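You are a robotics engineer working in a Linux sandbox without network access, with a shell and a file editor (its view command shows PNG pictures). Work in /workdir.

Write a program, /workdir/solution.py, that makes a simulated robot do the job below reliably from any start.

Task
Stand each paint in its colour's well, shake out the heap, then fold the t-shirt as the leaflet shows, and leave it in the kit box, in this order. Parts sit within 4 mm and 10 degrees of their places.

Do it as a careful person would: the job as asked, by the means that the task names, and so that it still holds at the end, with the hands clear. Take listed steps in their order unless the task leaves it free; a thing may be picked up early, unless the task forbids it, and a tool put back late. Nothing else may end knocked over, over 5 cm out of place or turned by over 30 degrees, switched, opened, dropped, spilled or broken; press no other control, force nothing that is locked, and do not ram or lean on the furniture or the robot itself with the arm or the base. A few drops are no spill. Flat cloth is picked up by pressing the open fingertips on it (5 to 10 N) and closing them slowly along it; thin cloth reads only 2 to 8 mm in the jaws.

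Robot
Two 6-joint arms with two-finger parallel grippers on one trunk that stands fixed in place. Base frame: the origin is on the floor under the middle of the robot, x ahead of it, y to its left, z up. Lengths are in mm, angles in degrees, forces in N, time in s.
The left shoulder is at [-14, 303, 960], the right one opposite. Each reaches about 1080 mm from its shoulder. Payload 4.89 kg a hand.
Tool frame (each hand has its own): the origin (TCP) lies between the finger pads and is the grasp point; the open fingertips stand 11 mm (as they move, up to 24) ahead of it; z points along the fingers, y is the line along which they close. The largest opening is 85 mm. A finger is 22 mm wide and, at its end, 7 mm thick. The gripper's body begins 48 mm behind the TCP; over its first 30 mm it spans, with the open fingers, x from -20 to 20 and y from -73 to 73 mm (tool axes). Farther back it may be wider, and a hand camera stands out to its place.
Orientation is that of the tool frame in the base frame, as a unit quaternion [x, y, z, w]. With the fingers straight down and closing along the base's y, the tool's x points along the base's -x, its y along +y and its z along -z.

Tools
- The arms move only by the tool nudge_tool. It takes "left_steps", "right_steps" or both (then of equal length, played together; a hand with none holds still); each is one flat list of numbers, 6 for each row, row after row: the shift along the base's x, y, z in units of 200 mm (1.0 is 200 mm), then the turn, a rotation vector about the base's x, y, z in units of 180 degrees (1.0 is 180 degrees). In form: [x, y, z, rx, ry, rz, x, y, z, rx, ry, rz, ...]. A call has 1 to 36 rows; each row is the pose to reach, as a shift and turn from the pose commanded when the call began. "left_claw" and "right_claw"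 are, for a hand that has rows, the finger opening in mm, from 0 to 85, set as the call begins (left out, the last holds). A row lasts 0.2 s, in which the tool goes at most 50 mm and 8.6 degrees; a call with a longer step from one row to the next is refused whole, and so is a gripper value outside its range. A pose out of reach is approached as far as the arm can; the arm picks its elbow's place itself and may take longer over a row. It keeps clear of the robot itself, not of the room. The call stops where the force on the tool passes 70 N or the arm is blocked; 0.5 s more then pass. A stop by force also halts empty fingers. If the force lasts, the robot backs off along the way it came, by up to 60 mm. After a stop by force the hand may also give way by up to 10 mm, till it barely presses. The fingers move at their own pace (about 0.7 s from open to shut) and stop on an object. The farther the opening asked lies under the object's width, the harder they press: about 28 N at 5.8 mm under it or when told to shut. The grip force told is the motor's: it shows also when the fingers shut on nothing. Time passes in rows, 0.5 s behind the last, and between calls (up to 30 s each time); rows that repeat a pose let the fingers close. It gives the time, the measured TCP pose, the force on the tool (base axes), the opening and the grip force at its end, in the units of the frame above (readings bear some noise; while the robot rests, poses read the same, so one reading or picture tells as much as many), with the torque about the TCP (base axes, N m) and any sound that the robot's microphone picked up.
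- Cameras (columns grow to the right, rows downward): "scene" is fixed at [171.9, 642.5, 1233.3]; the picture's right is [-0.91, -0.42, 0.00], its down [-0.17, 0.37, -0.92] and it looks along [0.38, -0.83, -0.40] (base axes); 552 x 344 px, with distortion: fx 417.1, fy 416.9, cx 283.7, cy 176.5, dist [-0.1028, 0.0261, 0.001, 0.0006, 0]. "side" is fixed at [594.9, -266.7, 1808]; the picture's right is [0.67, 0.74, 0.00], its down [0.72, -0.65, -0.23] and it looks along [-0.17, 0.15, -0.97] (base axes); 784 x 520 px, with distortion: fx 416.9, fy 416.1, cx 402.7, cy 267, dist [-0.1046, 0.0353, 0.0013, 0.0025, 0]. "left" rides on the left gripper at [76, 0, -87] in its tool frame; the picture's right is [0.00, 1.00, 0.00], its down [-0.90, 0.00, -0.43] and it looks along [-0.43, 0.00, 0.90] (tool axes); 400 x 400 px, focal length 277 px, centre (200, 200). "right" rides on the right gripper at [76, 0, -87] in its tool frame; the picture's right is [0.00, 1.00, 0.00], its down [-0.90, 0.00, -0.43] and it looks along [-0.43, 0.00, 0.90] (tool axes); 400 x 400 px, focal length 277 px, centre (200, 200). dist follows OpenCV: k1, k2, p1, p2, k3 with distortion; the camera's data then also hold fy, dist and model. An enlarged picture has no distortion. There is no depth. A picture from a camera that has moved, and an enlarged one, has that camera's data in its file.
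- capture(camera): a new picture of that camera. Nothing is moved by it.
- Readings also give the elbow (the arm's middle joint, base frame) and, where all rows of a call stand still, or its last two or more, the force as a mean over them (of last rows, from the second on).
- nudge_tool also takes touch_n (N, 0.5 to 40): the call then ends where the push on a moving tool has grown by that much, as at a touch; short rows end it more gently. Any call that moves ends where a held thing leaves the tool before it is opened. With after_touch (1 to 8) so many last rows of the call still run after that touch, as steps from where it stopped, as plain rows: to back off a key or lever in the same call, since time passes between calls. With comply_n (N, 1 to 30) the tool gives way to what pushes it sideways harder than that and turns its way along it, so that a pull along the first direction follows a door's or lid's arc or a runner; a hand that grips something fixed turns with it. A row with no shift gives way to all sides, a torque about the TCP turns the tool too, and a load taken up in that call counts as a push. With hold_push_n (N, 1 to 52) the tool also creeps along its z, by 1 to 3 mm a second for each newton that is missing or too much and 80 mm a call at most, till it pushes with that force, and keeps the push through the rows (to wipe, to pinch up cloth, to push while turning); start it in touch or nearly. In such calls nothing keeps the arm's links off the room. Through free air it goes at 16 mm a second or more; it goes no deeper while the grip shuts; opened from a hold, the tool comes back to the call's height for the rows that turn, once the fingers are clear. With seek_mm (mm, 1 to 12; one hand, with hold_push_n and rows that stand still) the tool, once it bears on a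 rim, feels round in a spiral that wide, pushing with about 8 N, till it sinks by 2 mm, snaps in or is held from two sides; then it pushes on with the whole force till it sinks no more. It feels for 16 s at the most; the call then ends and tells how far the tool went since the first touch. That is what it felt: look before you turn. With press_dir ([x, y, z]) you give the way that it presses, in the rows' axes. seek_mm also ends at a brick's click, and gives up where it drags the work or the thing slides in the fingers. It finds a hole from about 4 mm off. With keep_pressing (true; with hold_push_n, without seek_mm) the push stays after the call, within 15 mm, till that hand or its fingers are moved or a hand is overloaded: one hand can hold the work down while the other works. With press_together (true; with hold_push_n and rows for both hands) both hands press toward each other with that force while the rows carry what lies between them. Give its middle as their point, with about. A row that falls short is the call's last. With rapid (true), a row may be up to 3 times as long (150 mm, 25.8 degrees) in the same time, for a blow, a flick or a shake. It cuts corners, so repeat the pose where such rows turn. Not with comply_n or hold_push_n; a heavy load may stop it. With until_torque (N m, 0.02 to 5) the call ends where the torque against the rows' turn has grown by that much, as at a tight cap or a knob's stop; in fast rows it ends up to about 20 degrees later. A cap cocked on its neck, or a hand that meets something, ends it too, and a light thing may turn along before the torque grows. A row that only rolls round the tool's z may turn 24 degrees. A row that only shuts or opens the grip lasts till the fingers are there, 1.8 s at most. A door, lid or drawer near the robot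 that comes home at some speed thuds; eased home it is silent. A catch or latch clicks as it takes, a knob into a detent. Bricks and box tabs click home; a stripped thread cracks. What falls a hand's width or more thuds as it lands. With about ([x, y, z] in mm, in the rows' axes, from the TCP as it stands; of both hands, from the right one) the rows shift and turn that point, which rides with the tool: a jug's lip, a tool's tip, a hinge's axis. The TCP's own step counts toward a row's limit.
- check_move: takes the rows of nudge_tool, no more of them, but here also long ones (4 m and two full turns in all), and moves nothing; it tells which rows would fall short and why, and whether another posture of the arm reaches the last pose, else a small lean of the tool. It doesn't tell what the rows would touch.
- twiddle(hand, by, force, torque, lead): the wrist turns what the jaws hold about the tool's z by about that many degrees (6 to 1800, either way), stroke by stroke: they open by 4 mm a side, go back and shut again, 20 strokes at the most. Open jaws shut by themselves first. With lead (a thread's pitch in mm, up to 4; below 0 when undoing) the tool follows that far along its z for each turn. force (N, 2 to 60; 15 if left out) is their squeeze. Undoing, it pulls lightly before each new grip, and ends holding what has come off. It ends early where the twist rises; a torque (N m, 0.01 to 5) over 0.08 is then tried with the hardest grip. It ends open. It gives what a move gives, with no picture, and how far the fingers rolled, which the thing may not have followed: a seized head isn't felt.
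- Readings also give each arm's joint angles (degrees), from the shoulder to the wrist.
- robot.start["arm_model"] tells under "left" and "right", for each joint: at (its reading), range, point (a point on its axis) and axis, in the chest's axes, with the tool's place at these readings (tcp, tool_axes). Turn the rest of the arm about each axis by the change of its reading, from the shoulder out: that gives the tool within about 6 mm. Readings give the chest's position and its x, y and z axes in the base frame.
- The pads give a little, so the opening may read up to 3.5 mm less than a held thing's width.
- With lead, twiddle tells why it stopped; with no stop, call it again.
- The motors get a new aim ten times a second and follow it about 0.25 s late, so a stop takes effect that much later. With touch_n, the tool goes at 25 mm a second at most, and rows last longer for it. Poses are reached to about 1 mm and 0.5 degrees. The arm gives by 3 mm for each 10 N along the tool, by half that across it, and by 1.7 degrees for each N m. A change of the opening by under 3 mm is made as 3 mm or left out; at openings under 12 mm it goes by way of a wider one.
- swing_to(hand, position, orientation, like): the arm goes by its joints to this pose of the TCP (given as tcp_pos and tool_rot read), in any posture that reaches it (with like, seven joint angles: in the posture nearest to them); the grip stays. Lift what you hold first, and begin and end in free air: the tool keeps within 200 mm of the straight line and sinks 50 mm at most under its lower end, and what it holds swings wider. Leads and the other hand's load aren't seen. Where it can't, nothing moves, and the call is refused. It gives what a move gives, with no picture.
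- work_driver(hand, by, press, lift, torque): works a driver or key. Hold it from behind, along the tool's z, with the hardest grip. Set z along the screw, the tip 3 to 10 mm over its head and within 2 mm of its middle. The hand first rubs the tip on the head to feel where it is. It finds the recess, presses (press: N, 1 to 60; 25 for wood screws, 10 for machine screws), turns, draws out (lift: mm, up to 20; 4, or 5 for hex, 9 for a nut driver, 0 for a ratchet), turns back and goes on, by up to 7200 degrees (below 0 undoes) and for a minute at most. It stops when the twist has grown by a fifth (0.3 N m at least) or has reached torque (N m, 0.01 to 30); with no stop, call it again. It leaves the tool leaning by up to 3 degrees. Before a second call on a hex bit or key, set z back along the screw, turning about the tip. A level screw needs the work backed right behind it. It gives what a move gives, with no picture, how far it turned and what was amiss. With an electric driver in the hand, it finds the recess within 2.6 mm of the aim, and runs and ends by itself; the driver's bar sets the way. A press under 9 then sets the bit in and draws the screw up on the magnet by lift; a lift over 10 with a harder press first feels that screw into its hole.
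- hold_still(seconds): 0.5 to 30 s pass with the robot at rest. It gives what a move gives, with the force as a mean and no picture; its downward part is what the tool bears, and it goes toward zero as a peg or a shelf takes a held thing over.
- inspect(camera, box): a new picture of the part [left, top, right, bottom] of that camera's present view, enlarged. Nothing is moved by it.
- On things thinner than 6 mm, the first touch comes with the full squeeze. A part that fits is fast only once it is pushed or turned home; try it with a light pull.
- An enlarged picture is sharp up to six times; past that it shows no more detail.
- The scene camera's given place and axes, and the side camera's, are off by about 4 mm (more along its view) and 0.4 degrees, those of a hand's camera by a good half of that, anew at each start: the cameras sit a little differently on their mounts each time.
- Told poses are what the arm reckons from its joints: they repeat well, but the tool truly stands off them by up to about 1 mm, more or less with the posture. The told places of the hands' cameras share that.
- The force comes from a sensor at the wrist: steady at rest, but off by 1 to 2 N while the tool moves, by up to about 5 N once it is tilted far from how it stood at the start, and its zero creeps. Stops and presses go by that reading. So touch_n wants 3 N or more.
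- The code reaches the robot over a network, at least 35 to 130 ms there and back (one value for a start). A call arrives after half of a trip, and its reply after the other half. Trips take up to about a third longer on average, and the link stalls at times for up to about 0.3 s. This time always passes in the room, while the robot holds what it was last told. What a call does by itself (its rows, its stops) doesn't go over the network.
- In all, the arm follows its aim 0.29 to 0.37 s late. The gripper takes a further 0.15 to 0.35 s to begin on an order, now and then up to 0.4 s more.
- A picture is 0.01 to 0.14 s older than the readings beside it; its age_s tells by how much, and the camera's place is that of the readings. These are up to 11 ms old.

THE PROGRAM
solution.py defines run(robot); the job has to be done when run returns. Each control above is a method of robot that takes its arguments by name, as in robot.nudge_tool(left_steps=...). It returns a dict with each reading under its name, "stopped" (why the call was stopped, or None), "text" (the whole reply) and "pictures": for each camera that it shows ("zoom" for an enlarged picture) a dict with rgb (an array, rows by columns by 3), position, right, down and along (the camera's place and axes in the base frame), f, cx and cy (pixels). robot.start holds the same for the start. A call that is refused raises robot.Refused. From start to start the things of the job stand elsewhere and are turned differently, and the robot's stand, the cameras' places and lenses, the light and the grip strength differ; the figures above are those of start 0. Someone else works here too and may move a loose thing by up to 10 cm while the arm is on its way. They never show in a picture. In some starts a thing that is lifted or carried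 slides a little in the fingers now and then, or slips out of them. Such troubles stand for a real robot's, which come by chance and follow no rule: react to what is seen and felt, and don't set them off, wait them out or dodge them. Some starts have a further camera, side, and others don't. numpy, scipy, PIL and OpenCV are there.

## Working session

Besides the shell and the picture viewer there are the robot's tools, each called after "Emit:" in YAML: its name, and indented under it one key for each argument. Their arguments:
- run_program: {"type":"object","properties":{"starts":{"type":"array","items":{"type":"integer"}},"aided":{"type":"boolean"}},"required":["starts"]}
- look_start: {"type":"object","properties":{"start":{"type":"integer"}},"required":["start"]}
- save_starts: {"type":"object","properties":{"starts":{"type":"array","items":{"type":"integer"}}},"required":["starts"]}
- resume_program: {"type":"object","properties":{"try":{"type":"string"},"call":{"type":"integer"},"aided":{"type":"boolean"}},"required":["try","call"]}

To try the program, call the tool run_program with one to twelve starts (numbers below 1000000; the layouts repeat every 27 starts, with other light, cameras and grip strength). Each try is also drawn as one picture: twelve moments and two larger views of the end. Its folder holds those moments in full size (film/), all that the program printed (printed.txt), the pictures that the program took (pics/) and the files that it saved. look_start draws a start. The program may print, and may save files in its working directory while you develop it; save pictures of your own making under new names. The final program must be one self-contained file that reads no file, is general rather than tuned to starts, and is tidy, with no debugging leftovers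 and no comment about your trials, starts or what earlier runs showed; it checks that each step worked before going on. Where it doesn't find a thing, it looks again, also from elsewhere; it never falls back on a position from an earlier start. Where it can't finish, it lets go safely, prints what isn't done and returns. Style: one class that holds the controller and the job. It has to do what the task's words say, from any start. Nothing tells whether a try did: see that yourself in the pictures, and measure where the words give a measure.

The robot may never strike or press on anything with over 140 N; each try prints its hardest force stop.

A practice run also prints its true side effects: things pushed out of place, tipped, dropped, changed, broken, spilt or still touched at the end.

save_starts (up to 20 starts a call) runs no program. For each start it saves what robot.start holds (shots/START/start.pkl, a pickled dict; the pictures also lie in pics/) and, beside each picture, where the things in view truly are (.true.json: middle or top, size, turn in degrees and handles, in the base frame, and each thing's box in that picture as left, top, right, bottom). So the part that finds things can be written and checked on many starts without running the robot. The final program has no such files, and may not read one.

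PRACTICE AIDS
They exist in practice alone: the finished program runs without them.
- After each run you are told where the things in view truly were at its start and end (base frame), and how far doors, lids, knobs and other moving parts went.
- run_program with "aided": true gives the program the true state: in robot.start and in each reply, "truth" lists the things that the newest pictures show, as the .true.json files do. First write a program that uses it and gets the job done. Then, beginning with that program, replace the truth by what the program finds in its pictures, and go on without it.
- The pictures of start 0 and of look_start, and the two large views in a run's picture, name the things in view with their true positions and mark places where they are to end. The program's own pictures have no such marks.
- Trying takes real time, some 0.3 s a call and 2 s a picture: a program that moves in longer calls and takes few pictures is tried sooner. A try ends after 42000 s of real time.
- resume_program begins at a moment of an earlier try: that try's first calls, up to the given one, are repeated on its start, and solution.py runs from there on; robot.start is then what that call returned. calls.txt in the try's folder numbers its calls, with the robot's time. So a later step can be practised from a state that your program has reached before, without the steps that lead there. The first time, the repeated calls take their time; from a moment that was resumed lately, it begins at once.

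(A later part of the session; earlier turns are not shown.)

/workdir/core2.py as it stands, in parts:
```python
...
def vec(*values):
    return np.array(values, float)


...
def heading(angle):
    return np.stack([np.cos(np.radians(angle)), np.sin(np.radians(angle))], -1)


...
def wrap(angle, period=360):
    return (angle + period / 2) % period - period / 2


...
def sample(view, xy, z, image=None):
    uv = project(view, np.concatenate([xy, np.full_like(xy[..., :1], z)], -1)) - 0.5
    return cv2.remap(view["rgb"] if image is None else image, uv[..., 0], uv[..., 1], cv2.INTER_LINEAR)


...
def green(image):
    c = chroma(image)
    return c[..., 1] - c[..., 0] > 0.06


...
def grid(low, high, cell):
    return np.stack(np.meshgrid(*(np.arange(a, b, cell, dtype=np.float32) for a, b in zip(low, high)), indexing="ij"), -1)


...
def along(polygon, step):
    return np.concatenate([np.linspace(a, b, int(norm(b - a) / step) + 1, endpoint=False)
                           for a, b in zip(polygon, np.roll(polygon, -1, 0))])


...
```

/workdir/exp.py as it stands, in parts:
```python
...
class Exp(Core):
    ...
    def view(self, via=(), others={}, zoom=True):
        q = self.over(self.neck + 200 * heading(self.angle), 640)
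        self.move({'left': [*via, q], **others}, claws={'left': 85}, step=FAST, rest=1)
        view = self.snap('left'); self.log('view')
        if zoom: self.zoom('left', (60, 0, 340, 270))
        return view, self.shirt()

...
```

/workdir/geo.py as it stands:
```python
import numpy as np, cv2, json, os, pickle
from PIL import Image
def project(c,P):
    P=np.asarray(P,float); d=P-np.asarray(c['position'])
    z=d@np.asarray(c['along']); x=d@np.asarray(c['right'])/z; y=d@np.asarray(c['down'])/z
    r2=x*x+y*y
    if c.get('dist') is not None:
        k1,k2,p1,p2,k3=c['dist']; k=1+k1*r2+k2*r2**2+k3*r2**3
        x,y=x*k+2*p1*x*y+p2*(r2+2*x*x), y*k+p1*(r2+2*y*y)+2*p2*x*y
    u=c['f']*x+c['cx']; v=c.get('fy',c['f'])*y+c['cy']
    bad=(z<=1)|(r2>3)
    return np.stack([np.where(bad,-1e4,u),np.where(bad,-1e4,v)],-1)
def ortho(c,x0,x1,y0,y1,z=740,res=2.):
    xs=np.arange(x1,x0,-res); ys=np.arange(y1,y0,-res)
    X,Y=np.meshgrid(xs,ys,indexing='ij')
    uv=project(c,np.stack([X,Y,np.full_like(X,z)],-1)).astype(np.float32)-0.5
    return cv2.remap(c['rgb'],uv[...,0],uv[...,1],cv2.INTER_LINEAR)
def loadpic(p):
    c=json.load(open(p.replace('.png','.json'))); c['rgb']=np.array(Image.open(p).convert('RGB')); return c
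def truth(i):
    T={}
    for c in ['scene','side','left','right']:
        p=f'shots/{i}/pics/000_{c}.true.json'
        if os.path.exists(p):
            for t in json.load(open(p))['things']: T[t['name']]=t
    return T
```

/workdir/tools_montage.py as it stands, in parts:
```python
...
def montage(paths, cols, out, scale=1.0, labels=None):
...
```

```bash
cd /workdir && cat tools_montage.py && ls runs/005_start7/pics && cat runs/005_start7/calls.txt | head -50 && python -c "
import json
t=json.load(open('shots/7/pics/000_scene.true.json'))
for x in t['things']: print(x)
" && ls shots/7/pics && cat runs/005_start7/pics/$(ls runs/005_start7/pics | grep left.json | sed -n 2p)
```

```text
import sys, numpy as np
from PIL import Image, ImageDraw
def montage(paths, cols, out, scale=1.0, labels=None):
    ims=[Image.open(p).convert('RGB') if isinstance(p,str) else Image.fromarray(p) for p in paths]
    w=int(max(i.width for i in ims)*scale); h=int(max(i.height for i in ims)*scale)
    rows=(len(ims)+cols-1)//cols
    M=Image.new('RGB',(w*cols,h*rows))
    for k,im in enumerate(ims):
        im=im.resize((int(im.width*scale),int(im.height*scale)),Image.LANCZOS)
        d=ImageDraw.Draw(im); d.text((3,3),str(labels[k]) if labels else str(k),fill=(255,255,0))
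        M.paste(im,((k%cols)*w,(k//cols)*h))
    M.save(out)
000_left.json
000_left.png
000_right.json
000_right.png
000_scene.json
000_scene.png
000_side.json
000_side.png
002_right.json
002_right.png
003_left.json
003_left.png
005_right.json
005_right.png
006_left.json
006_left.png
011_left.json
011_left.png
014_left.json
014_left.png
016_left.json
016_left.png
019_left.json
019_left.png
021_left.json
021_left.png
023_left.json
023_left.png
026_left.json
026_left.png
028_left.json
028_left.png
030_left.json
030_left.png
032_left.json
032_left.png
036_left.json
036_left.png
1 3.0 s nudge_tool
2 3.1 s capture
3 3.2 s capture
4 4.8 s nudge_tool
5 4.9 s capture
6 5.0 s capture
7 7.8 s nudge_tool
8 12.8 s nudge_tool
9 12.9 s capture
10 18.1 s nudge_tool
11 18.2 s capture
12 21.4 s nudge_tool
13 21.5 s capture
14 24.9 s nudge_tool
15 25.0 s capture
16 26.6 s nudge_tool
17 26.7 s capture
18 28.5 s nudge_tool
19 28.6 s capture
20 30.1 s nudge_tool
21 30.3 s capture
22 31.9 s nudge_tool
23 32.0 s capture
24 32.9 s nudge_tool
25 33.1 s capture
26 35.1 s nudge_tool
27 35.2 s capture
28 36.8 s nudge_tool
29 37.9 s nudge_tool
30 38.1 s capture
{'name': 'kit box', 'centre': [353.0, 42.0, 757.0], 'size': [256.0, 338.0, 34.0], 'yaw': -13.0, 'tilt': 0, 'foot_top_z': [740.0, 774.0], 'box': [301, 190, 478, 284]}
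{'name': 'red fabric paint', 'centre': [415.0, 15.0, 766.0], 'size': [30.0, 30.0, 43.0], 'yaw': -13.0, 'tilt': 0, 'foot_top_z': [745.0, 788.0], 'box': [365, 204, 379, 225]}
{'name': 'orange fabric paint', 'centre': [270.0, -24.0, 766.0], 'size': [30.0, 30.0, 43.0], 'yaw': -13.0, 'tilt': 0, 'foot_top_z': [745.0, 788.0], 'box': [430, 211, 445, 233]}
{'name': 'green fabric paint', 'centre': [351.0, 32.0, 766.0], 'size': [30.0, 30.0, 43.0], 'yaw': -13.0, 'tilt': 0, 'foot_top_z': [745.0, 788.0], 'box': [388, 211, 403, 234]}
{'name': 'blue fabric paint', 'centre': [399.0, -59.0, 766.0], 'size': [30.0, 30.0, 43.0], 'yaw': -13.0, 'tilt': 0, 'foot_top_z': [745.0, 788.0], 'box': [382, 197, 395, 216]}
{'name': 'purple fabric paint', 'centre': [290.0, 51.0, 766.0], 'size': [30.0, 30.0, 43.0], 'yaw': -13.0, 'tilt': 0, 'foot_top_z': [745.0, 788.0], 'box': [412, 220, 428, 243]}
{'name': 'black fabric paint', 'centre': [334.0, -46.0, 766.0], 'size': [30.0, 30.0, 43.0], 'yaw': -13.0, 'tilt': 0, 'foot_top_z': [745.0, 788.0], 'box': [406, 203, 419, 224]}
{'name': 'kit box inside', 'top': [347.0, 18.0, 745.0], 'size': [246.0, 278.0], 'yaw': -13.0}
{'name': 'yellow t-shirt', 'centre': [855.0, -136.0, 772.0], 'corners': [[751.0, -93.0, 744.0], [912.0, -250.0, 748.0], [957.0, -173.0, 742.0], [777.0, -42.0, 743.0]], 'top_z': 851.0, 'own_corners': [[777.0, -147.0, 741.0], [848.0, -133.0, 741.0], [912.0, -231.0, 741.0], [795.0, -64.0, 741.0]], 'lies_open': 0.21, 'neck': [941.0, -153.0, 745.0], 'box': [242, 144, 286, 190]}
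{'name': 'stamping kit leaflet', 'centre': [754.0, 343.0, 873.0], 'size': [420.0, 193.0, 265.0], 'yaw': -105.0, 'tilt': 0, 'foot_top_z': [740.0, 1005.0], 'box': [44, 109, 271, 297]}
000_left.json
000_left.png
000_left.true.json
000_right.json
000_right.png
000_right.true.json
000_scene.json
000_scene.png
000_scene.true.json
000_side.json
000_side.png
000_side.true.json
{"position": [480.3, 580.2, 1460.0], "right": [0.0014, 1.0, -0.0009], "down": [0.9728, -0.0012, 0.2318], "along": [0.2318, -0.0012, -0.9728], "f": 277.2, "cx": 200.0, "cy": 200.0, "age_s": 0.026}
```

View /workdir/start0/pics/000_scene.png

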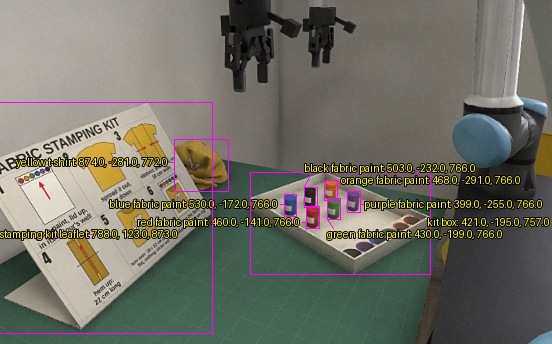

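```bash
cd /workdir && python -c "
from tools_montage import montage
import glob
P=[];L=[]
for s in (0,2,7,14,20,23):
    fs=sorted(glob.glob(f'runs/005_start{s}/pics/*_left.png'))
    print(s,[f[-12:-9] for f in fs])
    for f in (fs[3],fs[4],fs[7],fs[9]): P.append(f);L.append(f'{s} '+f[-12:-9])
montage(P,6,'view/m.png',0.75,L)
"; cat lay.py | head -40
```

```text
0 ['000', '003', '007']
from geo import *
from core1 import *
import pickle
def rect(c,s,yaw):
    return np.array([A(*c[:2])+i*s[0]/2*heading(yaw)+j*s[1]/2*heading(yaw+90) for i,j in((-1,-1),(1,-1),(1,1),(-1,1))])
def layout(i):
    T=truth(i); st=pickle.load(open(f'shots/{i}/start.pkl','rb'))
    X,Y=np.meshgrid(np.arange(100,1200,4.),np.arange(-600,1200,4.),indexing='ij')
    g=np.zeros(X.shape,bool)
    for n,c in st['pictures'].items():
        g|=green(sample(c,X,Y,TABLE))
    g=cv2.morphologyEx(g.astype(np.uint8),cv2.MORPH_OPEN,np.ones((9,9)))>0
    return T,g,X,Y
if __name__=='__main__':
    ims=[]; out={}
    for i in range(27):
        T,g,X,Y=layout(i); b=T['kit box']; l=T.get('stamping kit leaflet'); h=T.get('yellow t-shirt')
        xf=X[g].min(); yl=Y[g].max()
        B=rect(b['centre'],b['size'],b['yaw']); L=rect(l['centre'],l['size'],l['yaw'])
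        out[i]=dict(xf=xf,yl=yl,B=B,L=L,box=b,leaf=l,heap=h)
        print(i,'xf',xf,'yl',yl,'box',b['centre'][:2],b['yaw'],'yb',B[:,1].max().round(),'leaf',l['centre'][:2],l['yaw'],'lx',L[:,0].min().round(),'ly',L[:,1].max().round(),'heap',h and h['centre'][:2])
        im=np.zeros(g.shape+(3,),np.uint8); im[g]=(40,110,60); im=np.ascontiguousarray(im)
        px=lambda P: np.int32(np.stack([(P[...,1]+600)/4,(P[...,0]-100)/4],-1))
        cv2.fillPoly(im,[px(B)],(220,220,220)); cv2.line(im,tuple(px(B[2]).tolist()),tuple(px(B[3]).tolist()),(255,0,0),4); cv2.fillPoly(im,[px(L)],(150,150,255))
        if h: cv2.circle(im,tuple(px(A(*h['centre'][:2])).tolist()),25,(255,200,0),-1)
        for s in(1,-1):
            for r in(324,915,1020): cv2.circle(im,tuple(px(A(60,420*s)).tolist()),r//4,(255,0,255) if s<0 else (0,255,255),1)
        ims.append(im[::-1,::-1].copy())
    pickle.dump(out,open('layouts.pkl','wb'))
    from tools_montage import montage
    montage(ims,5,'view/a.png',0.8)Traceback (most recent call last):
  File "<string>", line 8, in <module>
    for f in (fs[3],fs[4],fs[7],fs[9]): P.append(f);L.append(f'{s} '+f[-12:-9])
              ~~^^^
IndexError: list index out of range
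```

View /workdir/view/m.png

```text
The path /workdir/view/m.png does not exist. Please provide a valid path.
```

```bash
cd /workdir && python -c "
from tools_montage import montage
import glob
P=[];L=[]
for s in (0,2,7,14,20,23):
    fs=sorted(glob.glob(f'runs/005_start{s}/pics/*_left.png')+glob.glob(f'runs/005_start{s}/pics/*_right.png'))
    print(s,[f[-13:-4].strip('/')[:5] for f in fs])
    for f in (fs[6],fs[7],fs[10],fs[12]): P.append(f);L.append(f'{s} '+f.split('/')[-1][:5])
montage(P,4,'view/m.png',0.8,L)
"; python - <<'E'
import pickle,numpy as np
L=pickle.load(open('/workdir/layouts.pkl','rb'))
for i,l in L.items():
    b=l['box'];f=l['leaf']
    print(i,'xf',int(l['xf2']),'yl',int(l['yl']),'box',np.int32(b['centre'][:2]),int(b['yaw']),'leaf',np.int32(f['centre'][:2]),int(f['yaw']),'foot',np.int32(l['L']).tolist(), 'heap',l['heap'] and np.int32(l['heap']['centre'][:2]))
E
```

```text
0 ['000_l', '000_r', '002_r', '003_l', '006_r', '007_l', '011_r', '013_r', '016_r', '018_r', '020_r', '023_r', '025_r', '028_r', '030_r', '032_r', '036_r']
2 ['000_l', '000_r', '002_r', '003_l', '005_r', '006_l', '010_l', '013_l', '015_l', '018_l', '020_l', '022_l', '025_l', '027_l', '029_l', '032_l', '035_l']
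7 ['000_l', '000_r', '002_r', '003_l', '005_r', '006_l', '011_l', '014_l', '016_l', '019_l', '021_l', '023_l', '026_l', '028_l', '030_l', '032_l', '036_l']
14 ['000_l', '000_r', '002_r', '003_l', '005_r', '006_l', '011_l', '013_l', '015_l', '017_l', '019_l', '022_l', '024_l', '026_l', '028_l']
20 ['000_l', '000_r', '002_r', '003_l', '006_r', '007_l', '011_r', '014_r', '016_r', '019_r', '021_r', '023_r', '026_r', '028_r', '030_r', '032_r', '036_r']
23 ['000_l', '000_r', '002_r', '003_l', '005_r', '006_l', '010_l', '013_l', '015_l', '018_l', '020_l', '022_l', '025_l', '027_l', '029_l', '031_l', '035_l']
0 xf 192 yl 832 box [ 421 -195] 64 leaf [788 123] -87 foot [[680, 327], [702, -91], [895, -81], [873, 337]] heap [ 874 -281]
1 xf 236 yl 904 box [463  46] 165 leaf [816 207] -80 foot [[684, 397], [757, -16], [947, 16], [874, 430]] heap [ 858 -222]
2 xf 236 yl 1016 box [521  36] 68 leaf [855 342] -91 foot [[762, 553], [754, 133], [947, 130], [955, 550]] heap [873  46]
3 xf 284 yl 948 box [600 -18] 1 leaf [880 286] -84 foot [[762, 484], [805, 67], [997, 87], [954, 504]] heap [ 955 -121]
4 xf 192 yl 1032 box [452   8] -67 leaf [793 372] -90 foot [[696, 582], [696, 162], [889, 162], [889, 582]] heap [827 -31]
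5 xf 240 yl 992 box [471 -42] -125 leaf [821 255] -87 foot [[713, 459], [735, 40], [928, 50], [906, 469]] heap [857 -71]
6 xf 236 yl 932 box [454 -55] -175 leaf [836 192] -104 foot [[793, 419], [691, 11], [878, -35], [980, 372]] heap [ 879 -109]
7 xf 196 yl 728 box [353  42] -13 leaf [754 343] -105 foot [[715, 570], [606, 165], [792, 115], [901, 520]] heap [ 855 -136]
8 xf 232 yl 884 box [429  59] -90 leaf [826 462] -94 foot [[744, 678], [715, 259], [907, 245], [936, 664]] heap [862  17]
9 xf 192 yl 868 box [476 -43] 52 leaf [805 300] -90 foot [[708, 510], [708, 90], [901, 90], [901, 510]] heap [832 -55]
10 xf 100 yl 984 box [384  23] -162 leaf [764 310] -105 foot [[725, 537], [616, 132], [802, 82], [911, 487]] heap [839 -71]
11 xf 188 yl 992 box [414  91] 87 leaf [784 289] -76 foot [[639, 469], [741, 61], [928, 108], [826, 516]] heap [849 -15]
12 xf 192 yl 932 box [359 -24] 90 leaf [786 276] -94 foot [[704, 492], [675, 73], [867, 59], [896, 478]] heap [ 821 -130]
13 xf 184 yl 984 box [469  41] -84 leaf [806 245] -88 foot [[702, 451], [716, 31], [909, 38], [895, 458]] heap [832 -72]
14 xf 248 yl 992 box [543 123] 156 leaf [858 215] -86 foot [[747, 417], [776, -1], [968, 12], [939, 431]] heap [ 891 -125]
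15 xf 236 yl 884 box [490 -27] 125 leaf [837 171] -90 foot [[740, 381], [740, -39], [933, -39], [933, 381]] heap [ 905 -166]
16 xf 184 yl 1048 box [480  78] 67 leaf [808 371] -93 foot [[722, 585], [700, 166], [893, 156], [915, 575]] heap [856 -27]
17 xf 236 yl 936 box [543  24] 147 leaf [855 250] -90 foot [[758, 460], [758, 40], [951, 40], [951, 460]] heap [ 917 -102]
18 xf 244 yl 1088 box [461  93] 38 leaf [803 419] -85 foot [[688, 619], [725, 201], [917, 218], [880, 636]] heap [933  34]
19 xf 228 yl 920 box [468  44] -99 leaf [840 228] -70 foot [[677, 392], [821, -2], [1002, 63], [858, 458]] heap [ 877 -187]
20 xf 228 yl 876 box [ 499 -127] -78 leaf [838 217] -97 foot [[767, 437], [716, 20], [908, -3], [959, 413]] heap [ 901 -181]
21 xf 244 yl 1016 box [448  16] 145 leaf [843 312] -88 foot [[739, 518], [753, 98], [946, 105], [932, 525]] heap [879 -52]
22 xf 288 yl 956 box [586 103] -175 leaf [897 206] -94 foot [[815, 422], [786, 3], [978, -10], [1007, 408]] heap [ 969 -122]
23 xf 288 yl 1004 box [550 143] -132 leaf [903 293] -87 foot [[795, 497], [817, 78], [1010, 88], [988, 507]] heap [948   6]
24 xf 184 yl 1036 box [437  66] -58 leaf [795 323] -100 foot [[736, 546], [663, 132], [853, 99], [926, 513]] heap [839 -25]
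25 xf 292 yl 1068 box [543  78] -143 leaf [890 352] -86 foot [[779, 554], [808, 135], [1000, 149], [971, 568]] heap [927 -12]
26 xf 240 yl 932 box [484 -39] -124 leaf [853 304] -86 foot [[742, 506], [771, 87], [963, 101], [934, 520]] heap [ 899 -181]
```

View /workdir/view/m.png

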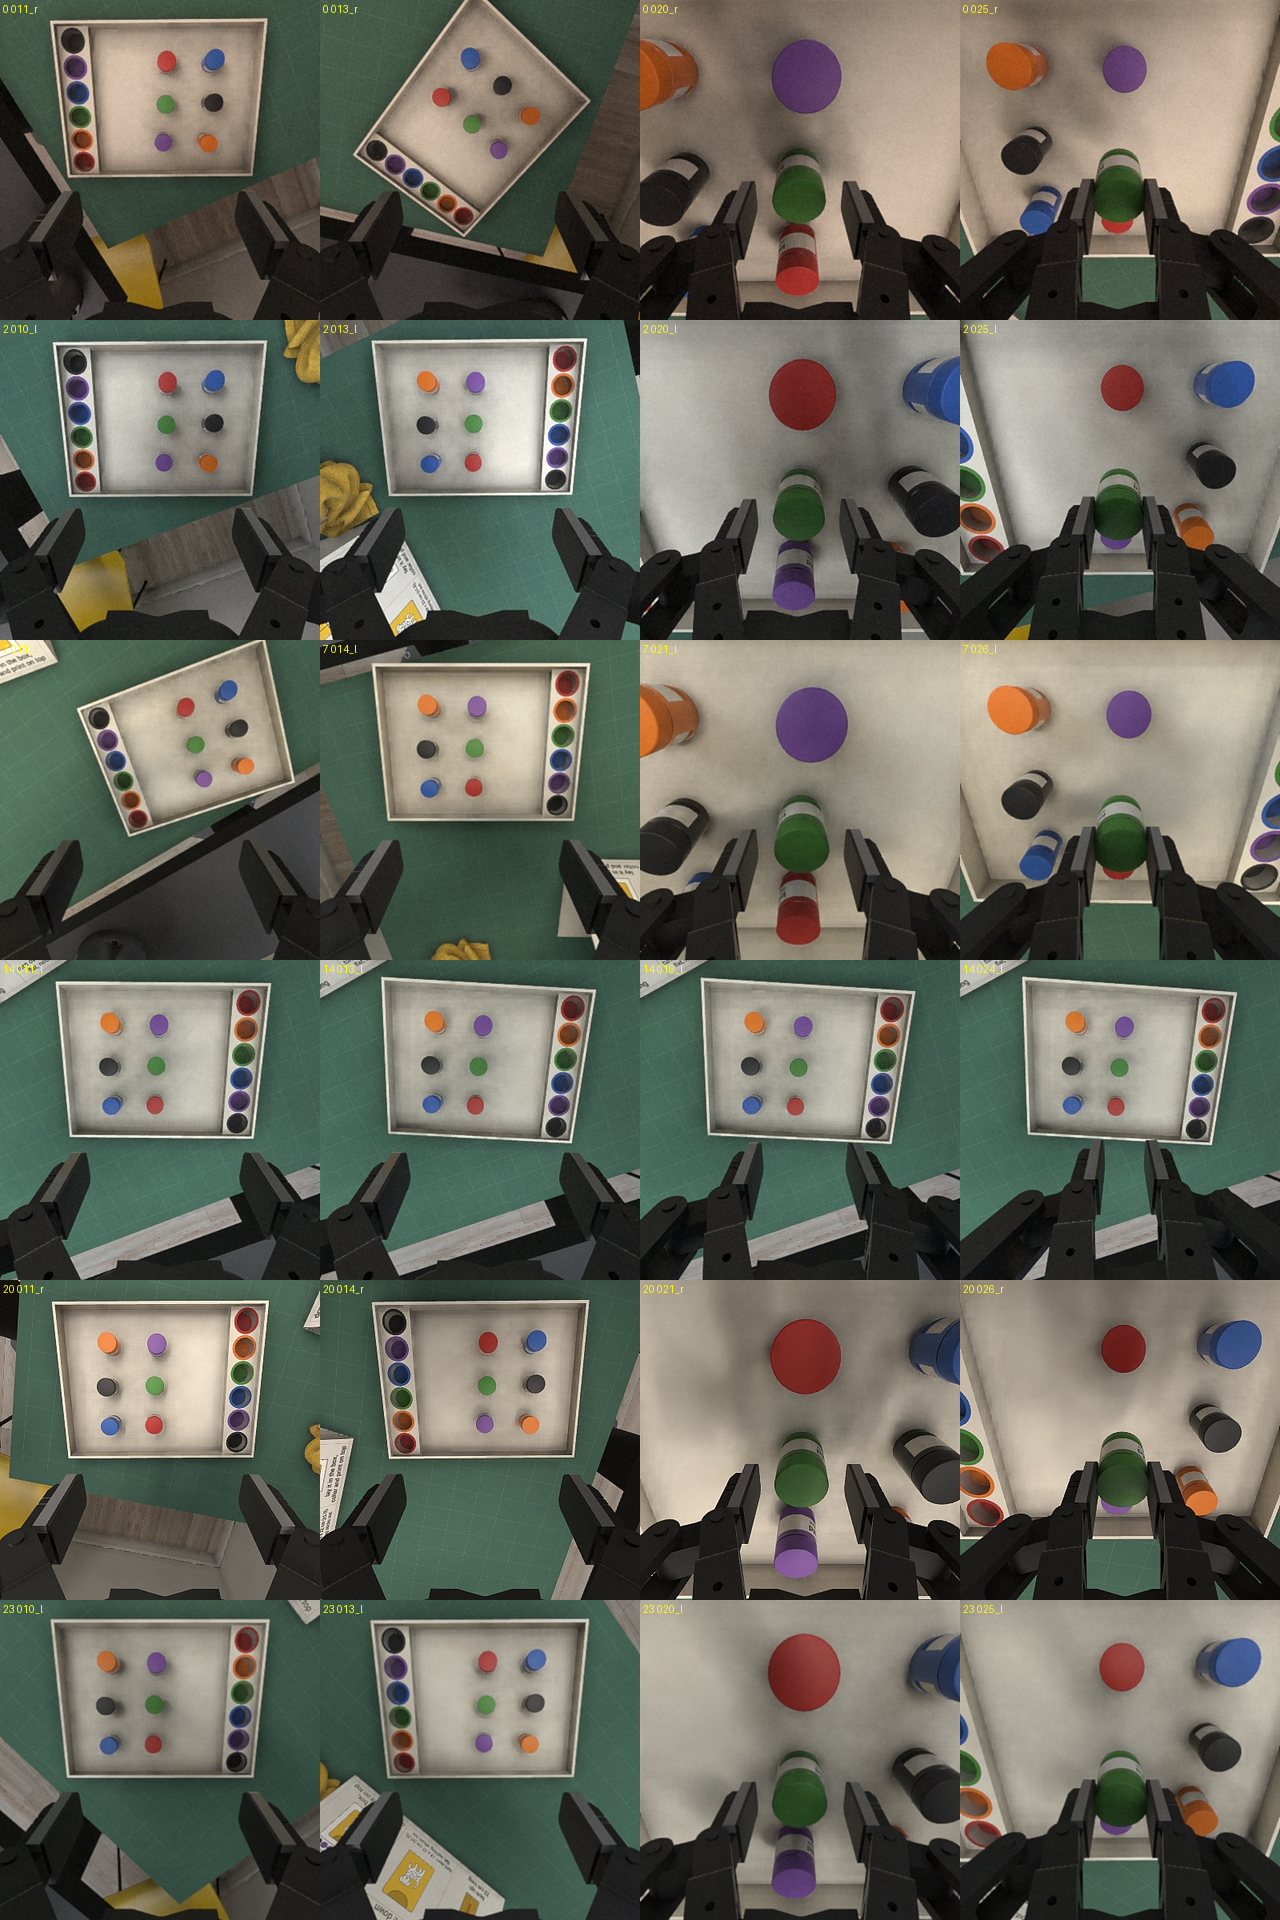

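```bash
cd /workdir && cat > v1.py <<'E'
from core2 import *
from geo import loadpic, truth
import glob
from scipy.optimize import minimize
RIM, BAR, LID = 774.0, 760.0, 788.0
BOX = vec(128, 169)
def frame(a): return np.array([heading(a), heading(a + 90)])
def put(place, points): return place[:2] + np.asarray(points) @ frame(place[2])
def rectangle(half): return half * np.array([(-1, -1), (1, -1), (1, 1), (-1, 1)])
def find_box(view):
    xy = grid((100, -600), (1000, 1100), 6)
    image = sample(view, xy, RIM)
    table = green(image)
    level = np.median(image[table].mean(-1))
    pale = np.clip(image.min(-1) / level - 0.6, 0, 1).astype(np.float32) * ~table
    window = grid((-240, -240), (246, 246), 6)
    best = (0, None)
    for yaw in range(0, 180, 3):
        out = (abs(window @ frame(yaw).T) - BOX).max(-1)
        inner, outer = (out < 0) & (out > -40), (out > 4) & (out < 24)
        score = cv2.filter2D(pale, -1, np.float32(inner / inner.sum() - outer / outer.sum()), borderType=cv2.BORDER_CONSTANT)
        k = np.unravel_index(score.argmax(), score.shape)
        best = max(best, (score[k], (*xy[k], yaw)))
    return best[0], vec(*best[1])
def fit_box(view, place):
    grey = view["rgb"].astype(np.float32)[..., 0]
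    edge = along(rectangle(BOX), 4)
    outward = np.sign(edge) * (abs(edge) >= BOX - 1e-6)
    for reach in (5, 1.5):
        def loss(p):
            a, b = (sample(view, put(p, edge * (1 + p[3] / 170) + s * reach * outward)[None], RIM, grey) for s in (-1, 1))
            return (b - a).mean()
        start = np.r_[place, 0][:4]
        place = minimize(loss, start, method="Nelder-Mead", options=dict(initial_simplex=np.vstack([start, start + np.diag([1, 1, 0.4, 0.3]) * reach]), xatol=0.02)).x
    return place
if __name__=='__main__':
    from tools_montage import montage
    ims=[]
    for s,ns in {0:('011_right','013_right'),2:('010_left','013_left'),7:('011_left','014_left'),14:('011_left','013_left'),20:('011_right','014_right'),23:('010_left','013_left')}.items():
        b=truth(s)['kit box']
        for n in ns:
            v=loadpic(f'runs/005_start{s}/pics/{n}.png'); t=time.time(); sc,p=find_box(v); p=fit_box(v,p)
            if abs(wrap(p[2]-b['yaw']))>90: p[2]-=180
            print(s,n,round(sc,2),(p[:2]-b['centre'][:2]).round(2),wrap(p[2]-b['yaw']).round(2),p[3].round(2),round(time.time()-t,2))
            ims.append(sample(v,put(p,grid((-140,100),(140,180),0.25)*(1+p[3]/170)),BAR).transpose(1,0,2))
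    montage(ims[::2],1,'view/m.png',1.0)
E
python v1.py
```

```text
0 011_right 0.71 [-0.95  0.8 ] 0.4 -0.18 0.26
0 013_right 0.67 [ 0.39 -0.02] 0.44 -0.21 0.22
2 010_left 0.74 [-0.87  2.17] 0.41 -1.96 0.23
2 013_left 0.71 [ 0.62 -3.11] 0.44 -1.93 0.22
7 011_left 0.64 [-3.14  0.93] -0.36 1.56 0.23
7 014_left 0.73 [3.54 0.58] -0.28 1.8 0.24
14 011_left 0.7 [-1.88 -1.86] -0.33 -1.02 0.24
14 013_left 0.7 [-1.73 -2.25] -0.28 -0.96 0.24
20 011_right 0.76 [6.43 1.39] 0.37 3.13 0.24
20 014_right 0.63 [-1.74  0.13] 0.47 0.16 0.25
23 010_left 0.76 [1.35 1.51] 0.23 1.46 0.24
23 013_left 0.77 [-2.6   0.61] 0.28 1.4 0.23
```

View /workdir/view/m.png

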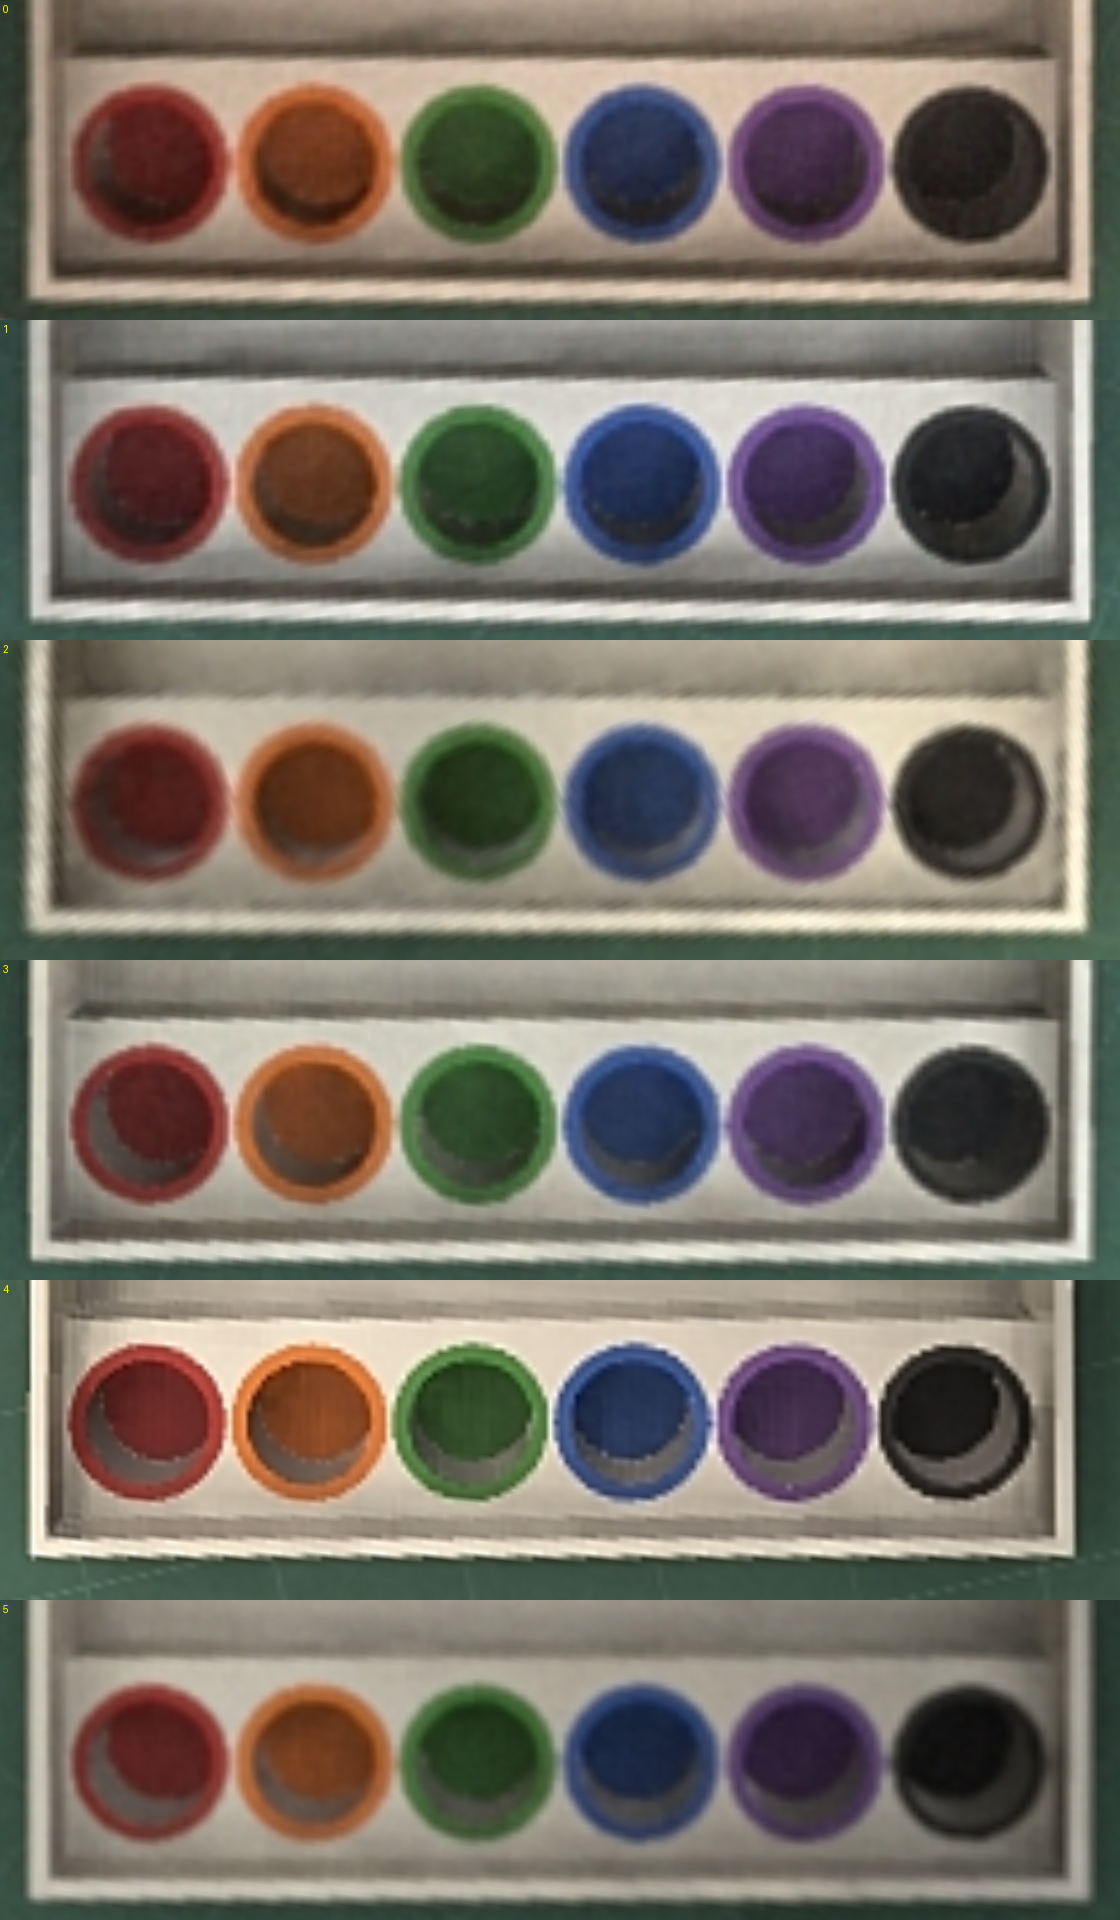

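```bash
cd /workdir && cat > v2.py <<'E'
from v1 import *
N=['red','orange','green','blue','purple','black']
def hsv(c): return cv2.cvtColor(np.float32(c).reshape(1,1,3),cv2.COLOR_RGB2HSV)[0,0]
for s,ns in {0:('011_right',),2:('010_left',),7:('014_left',),14:('011_left',),20:('014_right',),23:('010_left',)}.items():
    T=truth(s); b=T['kit box']
    for n in ns:
        v=loadpic(f'runs/005_start{s}/pics/{n}.png'); p=vec(*b['centre'][:2],b['yaw'])
        white=np.median(sample(v,put(p,grid((-110,-150),(110,100),4)),745).reshape(-1,3),0)
        f=lambda xy,z,r=6: hsv(np.median(sample(v,xy+grid((-r,-r),(r,r),2),z).reshape(-1,3),0)/white)
        fm=lambda h:'%3d %.2f %.2f'%tuple(h)
        print(s,white,'table',fm(f(put(p,(-150,0)),740)))
        print('  lid ',' | '.join(fm(f(vec(*T[k+' fabric paint']['centre'][:2]),788)) for k in N))
        print('  well',' | '.join(fm(f(put(p,(41*i-102.5,140.5)),760,10)) for i in range(6)))
print({k:(vec(*T[k+' fabric paint']['centre'][:2])-p[:2])@frame(p[2]).T for k in N})
E
python v2.py; cat runs/005_start7/printed.txt | head -30; ls runs/005_start7
```

```text
0 [176. 154. 136.] table 167 0.32 0.40
  lid    0 0.58 1.03 |  25 0.79 1.03 | 118 0.41 0.83 | 221 0.68 1.01 | 263 0.48 0.87 | 220 0.10 0.27
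  well 358 0.55 0.45 |  21 0.64 0.61 | 116 0.37 0.42 | 224 0.57 0.53 | 263 0.42 0.51 | 247 0.09 0.23
2 [154. 150. 144.] table 170 0.32 0.45
  lid  359 0.62 1.03 |  25 0.81 1.04 | 116 0.46 0.75 | 220 0.69 1.03 | 263 0.50 0.85 | 228 0.06 0.26
  well 359 0.50 0.46 |  21 0.62 0.60 | 122 0.34 0.41 | 223 0.60 0.57 | 258 0.43 0.51 | 216 0.13 0.23
7 [187. 176. 154.] table 161 0.30 0.44
  lid    0 0.60 0.90 |  23 0.67 1.20 | 115 0.39 0.82 | 222 0.65 0.97 | 264 0.44 1.02 | 222 0.09 0.38
  well   0 0.56 0.52 |  20 0.68 0.69 | 113 0.40 0.42 | 222 0.59 0.54 | 266 0.44 0.45 | 222 0.07 0.16
14 [175. 171. 159.] table 163 0.32 0.46
  lid  359 0.54 0.95 |  26 0.75 1.24 | 117 0.43 0.75 | 221 0.61 1.02 | 264 0.49 0.92 | 205 0.09 0.37
  well 357 0.56 0.46 |  20 0.64 0.62 | 120 0.36 0.42 | 222 0.57 0.53 | 263 0.40 0.49 | 229 0.12 0.23
20 [172. 160. 145.] table 164 0.32 0.52
  lid  359 0.66 0.83 |  23 0.62 1.28 | 115 0.44 0.77 | 222 0.64 1.01 | 263 0.44 0.98 | 221 0.09 0.46
  well 359 0.58 0.49 |  22 0.69 0.62 | 113 0.41 0.39 | 222 0.60 0.47 | 265 0.44 0.43 | 219 0.08 0.15
23 [147. 142. 131.] table 162 0.31 0.56
  lid    0 0.61 0.88 |  23 0.64 1.24 | 116 0.45 0.71 | 222 0.60 1.06 | 265 0.47 0.99 | 214 0.08 0.43
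  well 359 0.60 0.60 |  21 0.69 0.74 | 113 0.44 0.41 | 222 0.63 0.47 | 266 0.45 0.38 | 234 0.05 0.12
{'red': array([ 65.93285998, -11.95232089]), 'orange': array([-65.31672515, -84.37846535]), 'green': array([  0.15103107, -10.62907285]), 'blue': array([ 68.3283387 , -87.84212048]), 'purple': array([-64.07049397,  -6.55528816]), 'black': array([  2.32446714, -90.75569873])}
wall 1798595586.6463153
[3.0s real 8] survey L[535.8, 580.0, 1358.7] o85.3 F[0.9, -0.9, 0.6] R[577.6, -118.4, 1329.6] o85.3 F[-0.8, -0.3, 0.5]
[12.8s real 33] look L[332.5, 119.8, 1093.6] o85.3 F[-0.7, 0.2, -0.3] R[449.6, -520.7, 1199.5] o85.3 F[-1.2, 0.5, -0.5]
[18.1s real 47] look L[407.5, 29.0, 1059.2] o85.3 F[1.4, -0.4, 0.5] R[449.6, -520.7, 1199.5] o85.3 F[-0.5, 0.2, 0.1]
[21.4s real 55] look L[339.9, -12.0, 1059.5] o85.3 F[0.4, 0.3, 0.9] R[449.6, -520.7, 1199.6] o85.3 F[-0.4, 0.3, 0.1]
[28.5s real 73] grip L[351.0, 32.2, 799.3] o30.0 F[0.2, -0.1, 0.2] R[449.6, -520.7, 1199.5] o85.3 F[-0.6, 0.8, -0.4]
  stopped: stopped in row 7 (left hand): the force on the tool changed by as much as was asked; the commanded pose now lies on the row's line, as far along as the tool got
[35.1s real 100] down L[365.6, 185.4, 813.8] o30.0 F[0.4, -0.3, -0.1] R[449.7, -520.7, 1199.5] o85.3 F[-1.1, 0.6, 0.0]
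[37.9s real 111] done L[364.7, 186.0, 860.3] o41.6 F[0.4, -0.1, -0.4] R[449.6, -520.6, 1199.5] o85.3 F[-0.6, 0.6, 0.1]
[365.19341444 185.94641588 757.        ] {'name': 'green fabric paint', 'centre': [365.0, 185.0, 766.0], 'size': [30.0, 30.0, 43.0], 'yaw': -18.0, 'tilt': 0, 'foot_top_z': [745.0, 788.0]}
wall 1798595697.5172167
calls.txt
film
film.png
pics
printed.txt
solution.py
```

```bash
cd /workdir && python - <<'E'
import pickle,numpy as np
for i in range(27):
    s=pickle.load(open(f'shots/{i}/start.pkl','rb'))
    print(i,np.int32(s['left_tcp_pos']),np.round(s['left_tool_rot'],1),np.int32(s['right_tcp_pos']),np.round(s['right_tool_rot'],1),list(s['pictures']))
E
python -c "
from tools_montage import montage
import glob
P=[f for s in (0,7,20,23) for f in sorted(glob.glob(f'/workdir/runs/005_start{s}/pics/00[2-7]_*.png'))]
montage(P,4,'/workdir/view/m.png',0.75,[p.split('start')[1] for p in P])"
```

```text
0 [ 557  -52 1081] [-0.  1.  0.  0.] [ 589 -524 1054] [0. 1. 0. 0.] ['scene', 'right', 'left', 'side']
1 [ 581  362 1041] [0. 1. 0. 0.] [ 537 -161 1046] [-0.  1.  0.  0.] ['scene', 'right', 'left', 'side']
2 [ 575  315 1070] [0. 1. 0. 0.] [ 550 -249 1054] [0. 1. 0. 0.] ['scene', 'right', 'left', 'side']
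3 [683 162 989] [0. 1. 0. 0.] [ 533 -337 1087] [-0.  1.  0.  0.] ['scene', 'right', 'left', 'side']
4 [ 651  270 1034] [0. 1. 0. 0.] [ 658 -321 1034] [0. 1. 0. 0.] ['scene', 'right', 'left', 'side']
5 [ 548  247 1087] [0. 1. 0. 0.] [ 520 -209 1082] [0. 1. 0. 0.] ['scene', 'right', 'left', 'side']
6 [ 672  267 1022] [0. 1. 0. 0.] [ 670 -268 1027] [0. 1. 0. 0.] ['scene', 'right', 'left', 'side']
7 [ 620  277 1023] [-0.  1. -0.  0.] [ 599 -318 1000] [0. 1. 0. 0.] ['scene', 'right', 'left', 'side']
8 [ 674  380 1060] [0. 1. 0. 0.] [ 662 -208  986] [ 0.  1.  0. -0.] ['scene', 'right', 'left', 'side']
9 [ 534  170 1060] [0. 1. 0. 0.] [ 677 -393 1009] [0. 1. 0. 0.] ['scene', 'right', 'left', 'side']
10 [ 604  253 1012] [0. 1. 0. 0.] [ 518 -212 1088] [0. 1. 0. 0.] ['scene', 'right', 'left', 'side']
11 [ 552  257 1037] [0. 1. 0. 0.] [ 530 -180 1033] [0. 1. 0. 0.] ['scene', 'right', 'left', 'side']
12 [ 519  209 1063] [0. 1. 0. 0.] [ 648 -403 1087] [0. 1. 0. 0.] ['scene', 'right', 'left', 'side']
13 [ 635  319 1011] [-0.  1.  0.  0.] [ 674 -233  981] [0. 1. 0. 0.] ['scene', 'right', 'left', 'side']
14 [488 396 985] [0. 1. 0. 0.] [ 672 -181 1012] [0. 1. 0. 0.] ['scene', 'right', 'left', 'side']
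15 [593 157 983] [0. 1. 0. 0.] [ 623 -289 1003] [0. 1. 0. 0.] ['scene', 'right', 'left', 'side']
16 [546 290 990] [0. 1. 0. 0.] [ 598 -228 1083] [0. 1. 0. 0.] ['scene', 'right', 'left', 'side']
17 [ 661  272 1034] [ 0.  1.  0. -0.] [ 520 -209 1073] [-0.  1. -0.  0.] ['scene', 'right', 'left', 'side']
18 [ 682  335 1028] [0. 1. 0. 0.] [ 590 -150 1010] [0. 1. 0. 0.] ['scene', 'right', 'left', 'side']
19 [523 200 990] [0. 1. 0. 0.] [ 677 -249 1025] [0. 1. 0. 0.] ['scene', 'right', 'left', 'side']
20 [ 560   21 1057] [-0.  1.  0.  0.] [ 525 -460 1017] [0. 1. 0. 0.] ['scene', 'right', 'left', 'side']
21 [574 287 990] [ 0.  1. -0.  0.] [ 598 -254 1004] [0. 1. 0. 0.] ['scene', 'right', 'left', 'side']
22 [ 623  465 1056] [0. 1. 0. 0.] [ 543 -137 1071] [0. 1. 0. 0.] ['scene', 'right', 'left', 'side']
23 [ 566  452 1017] [0. 1. 0. 0.] [ 631 -125  983] [0. 1. 0. 0.] ['scene', 'right', 'left', 'side']
24 [ 579  234 1048] [ 0.  1. -0.  0.] [ 544 -137 1045] [0. 1. 0. 0.] ['scene', 'right', 'left', 'side']
25 [ 637  433 1051] [0. 1. 0. 0.] [ 536 -162  984] [0. 1. 0. 0.] ['scene', 'right', 'left', 'side']
26 [ 645  274 1025] [0. 1. 0. 0.] [ 616 -297 1017] [0. 1. 0. 0.] ['scene', 'right', 'left', 'side']
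```

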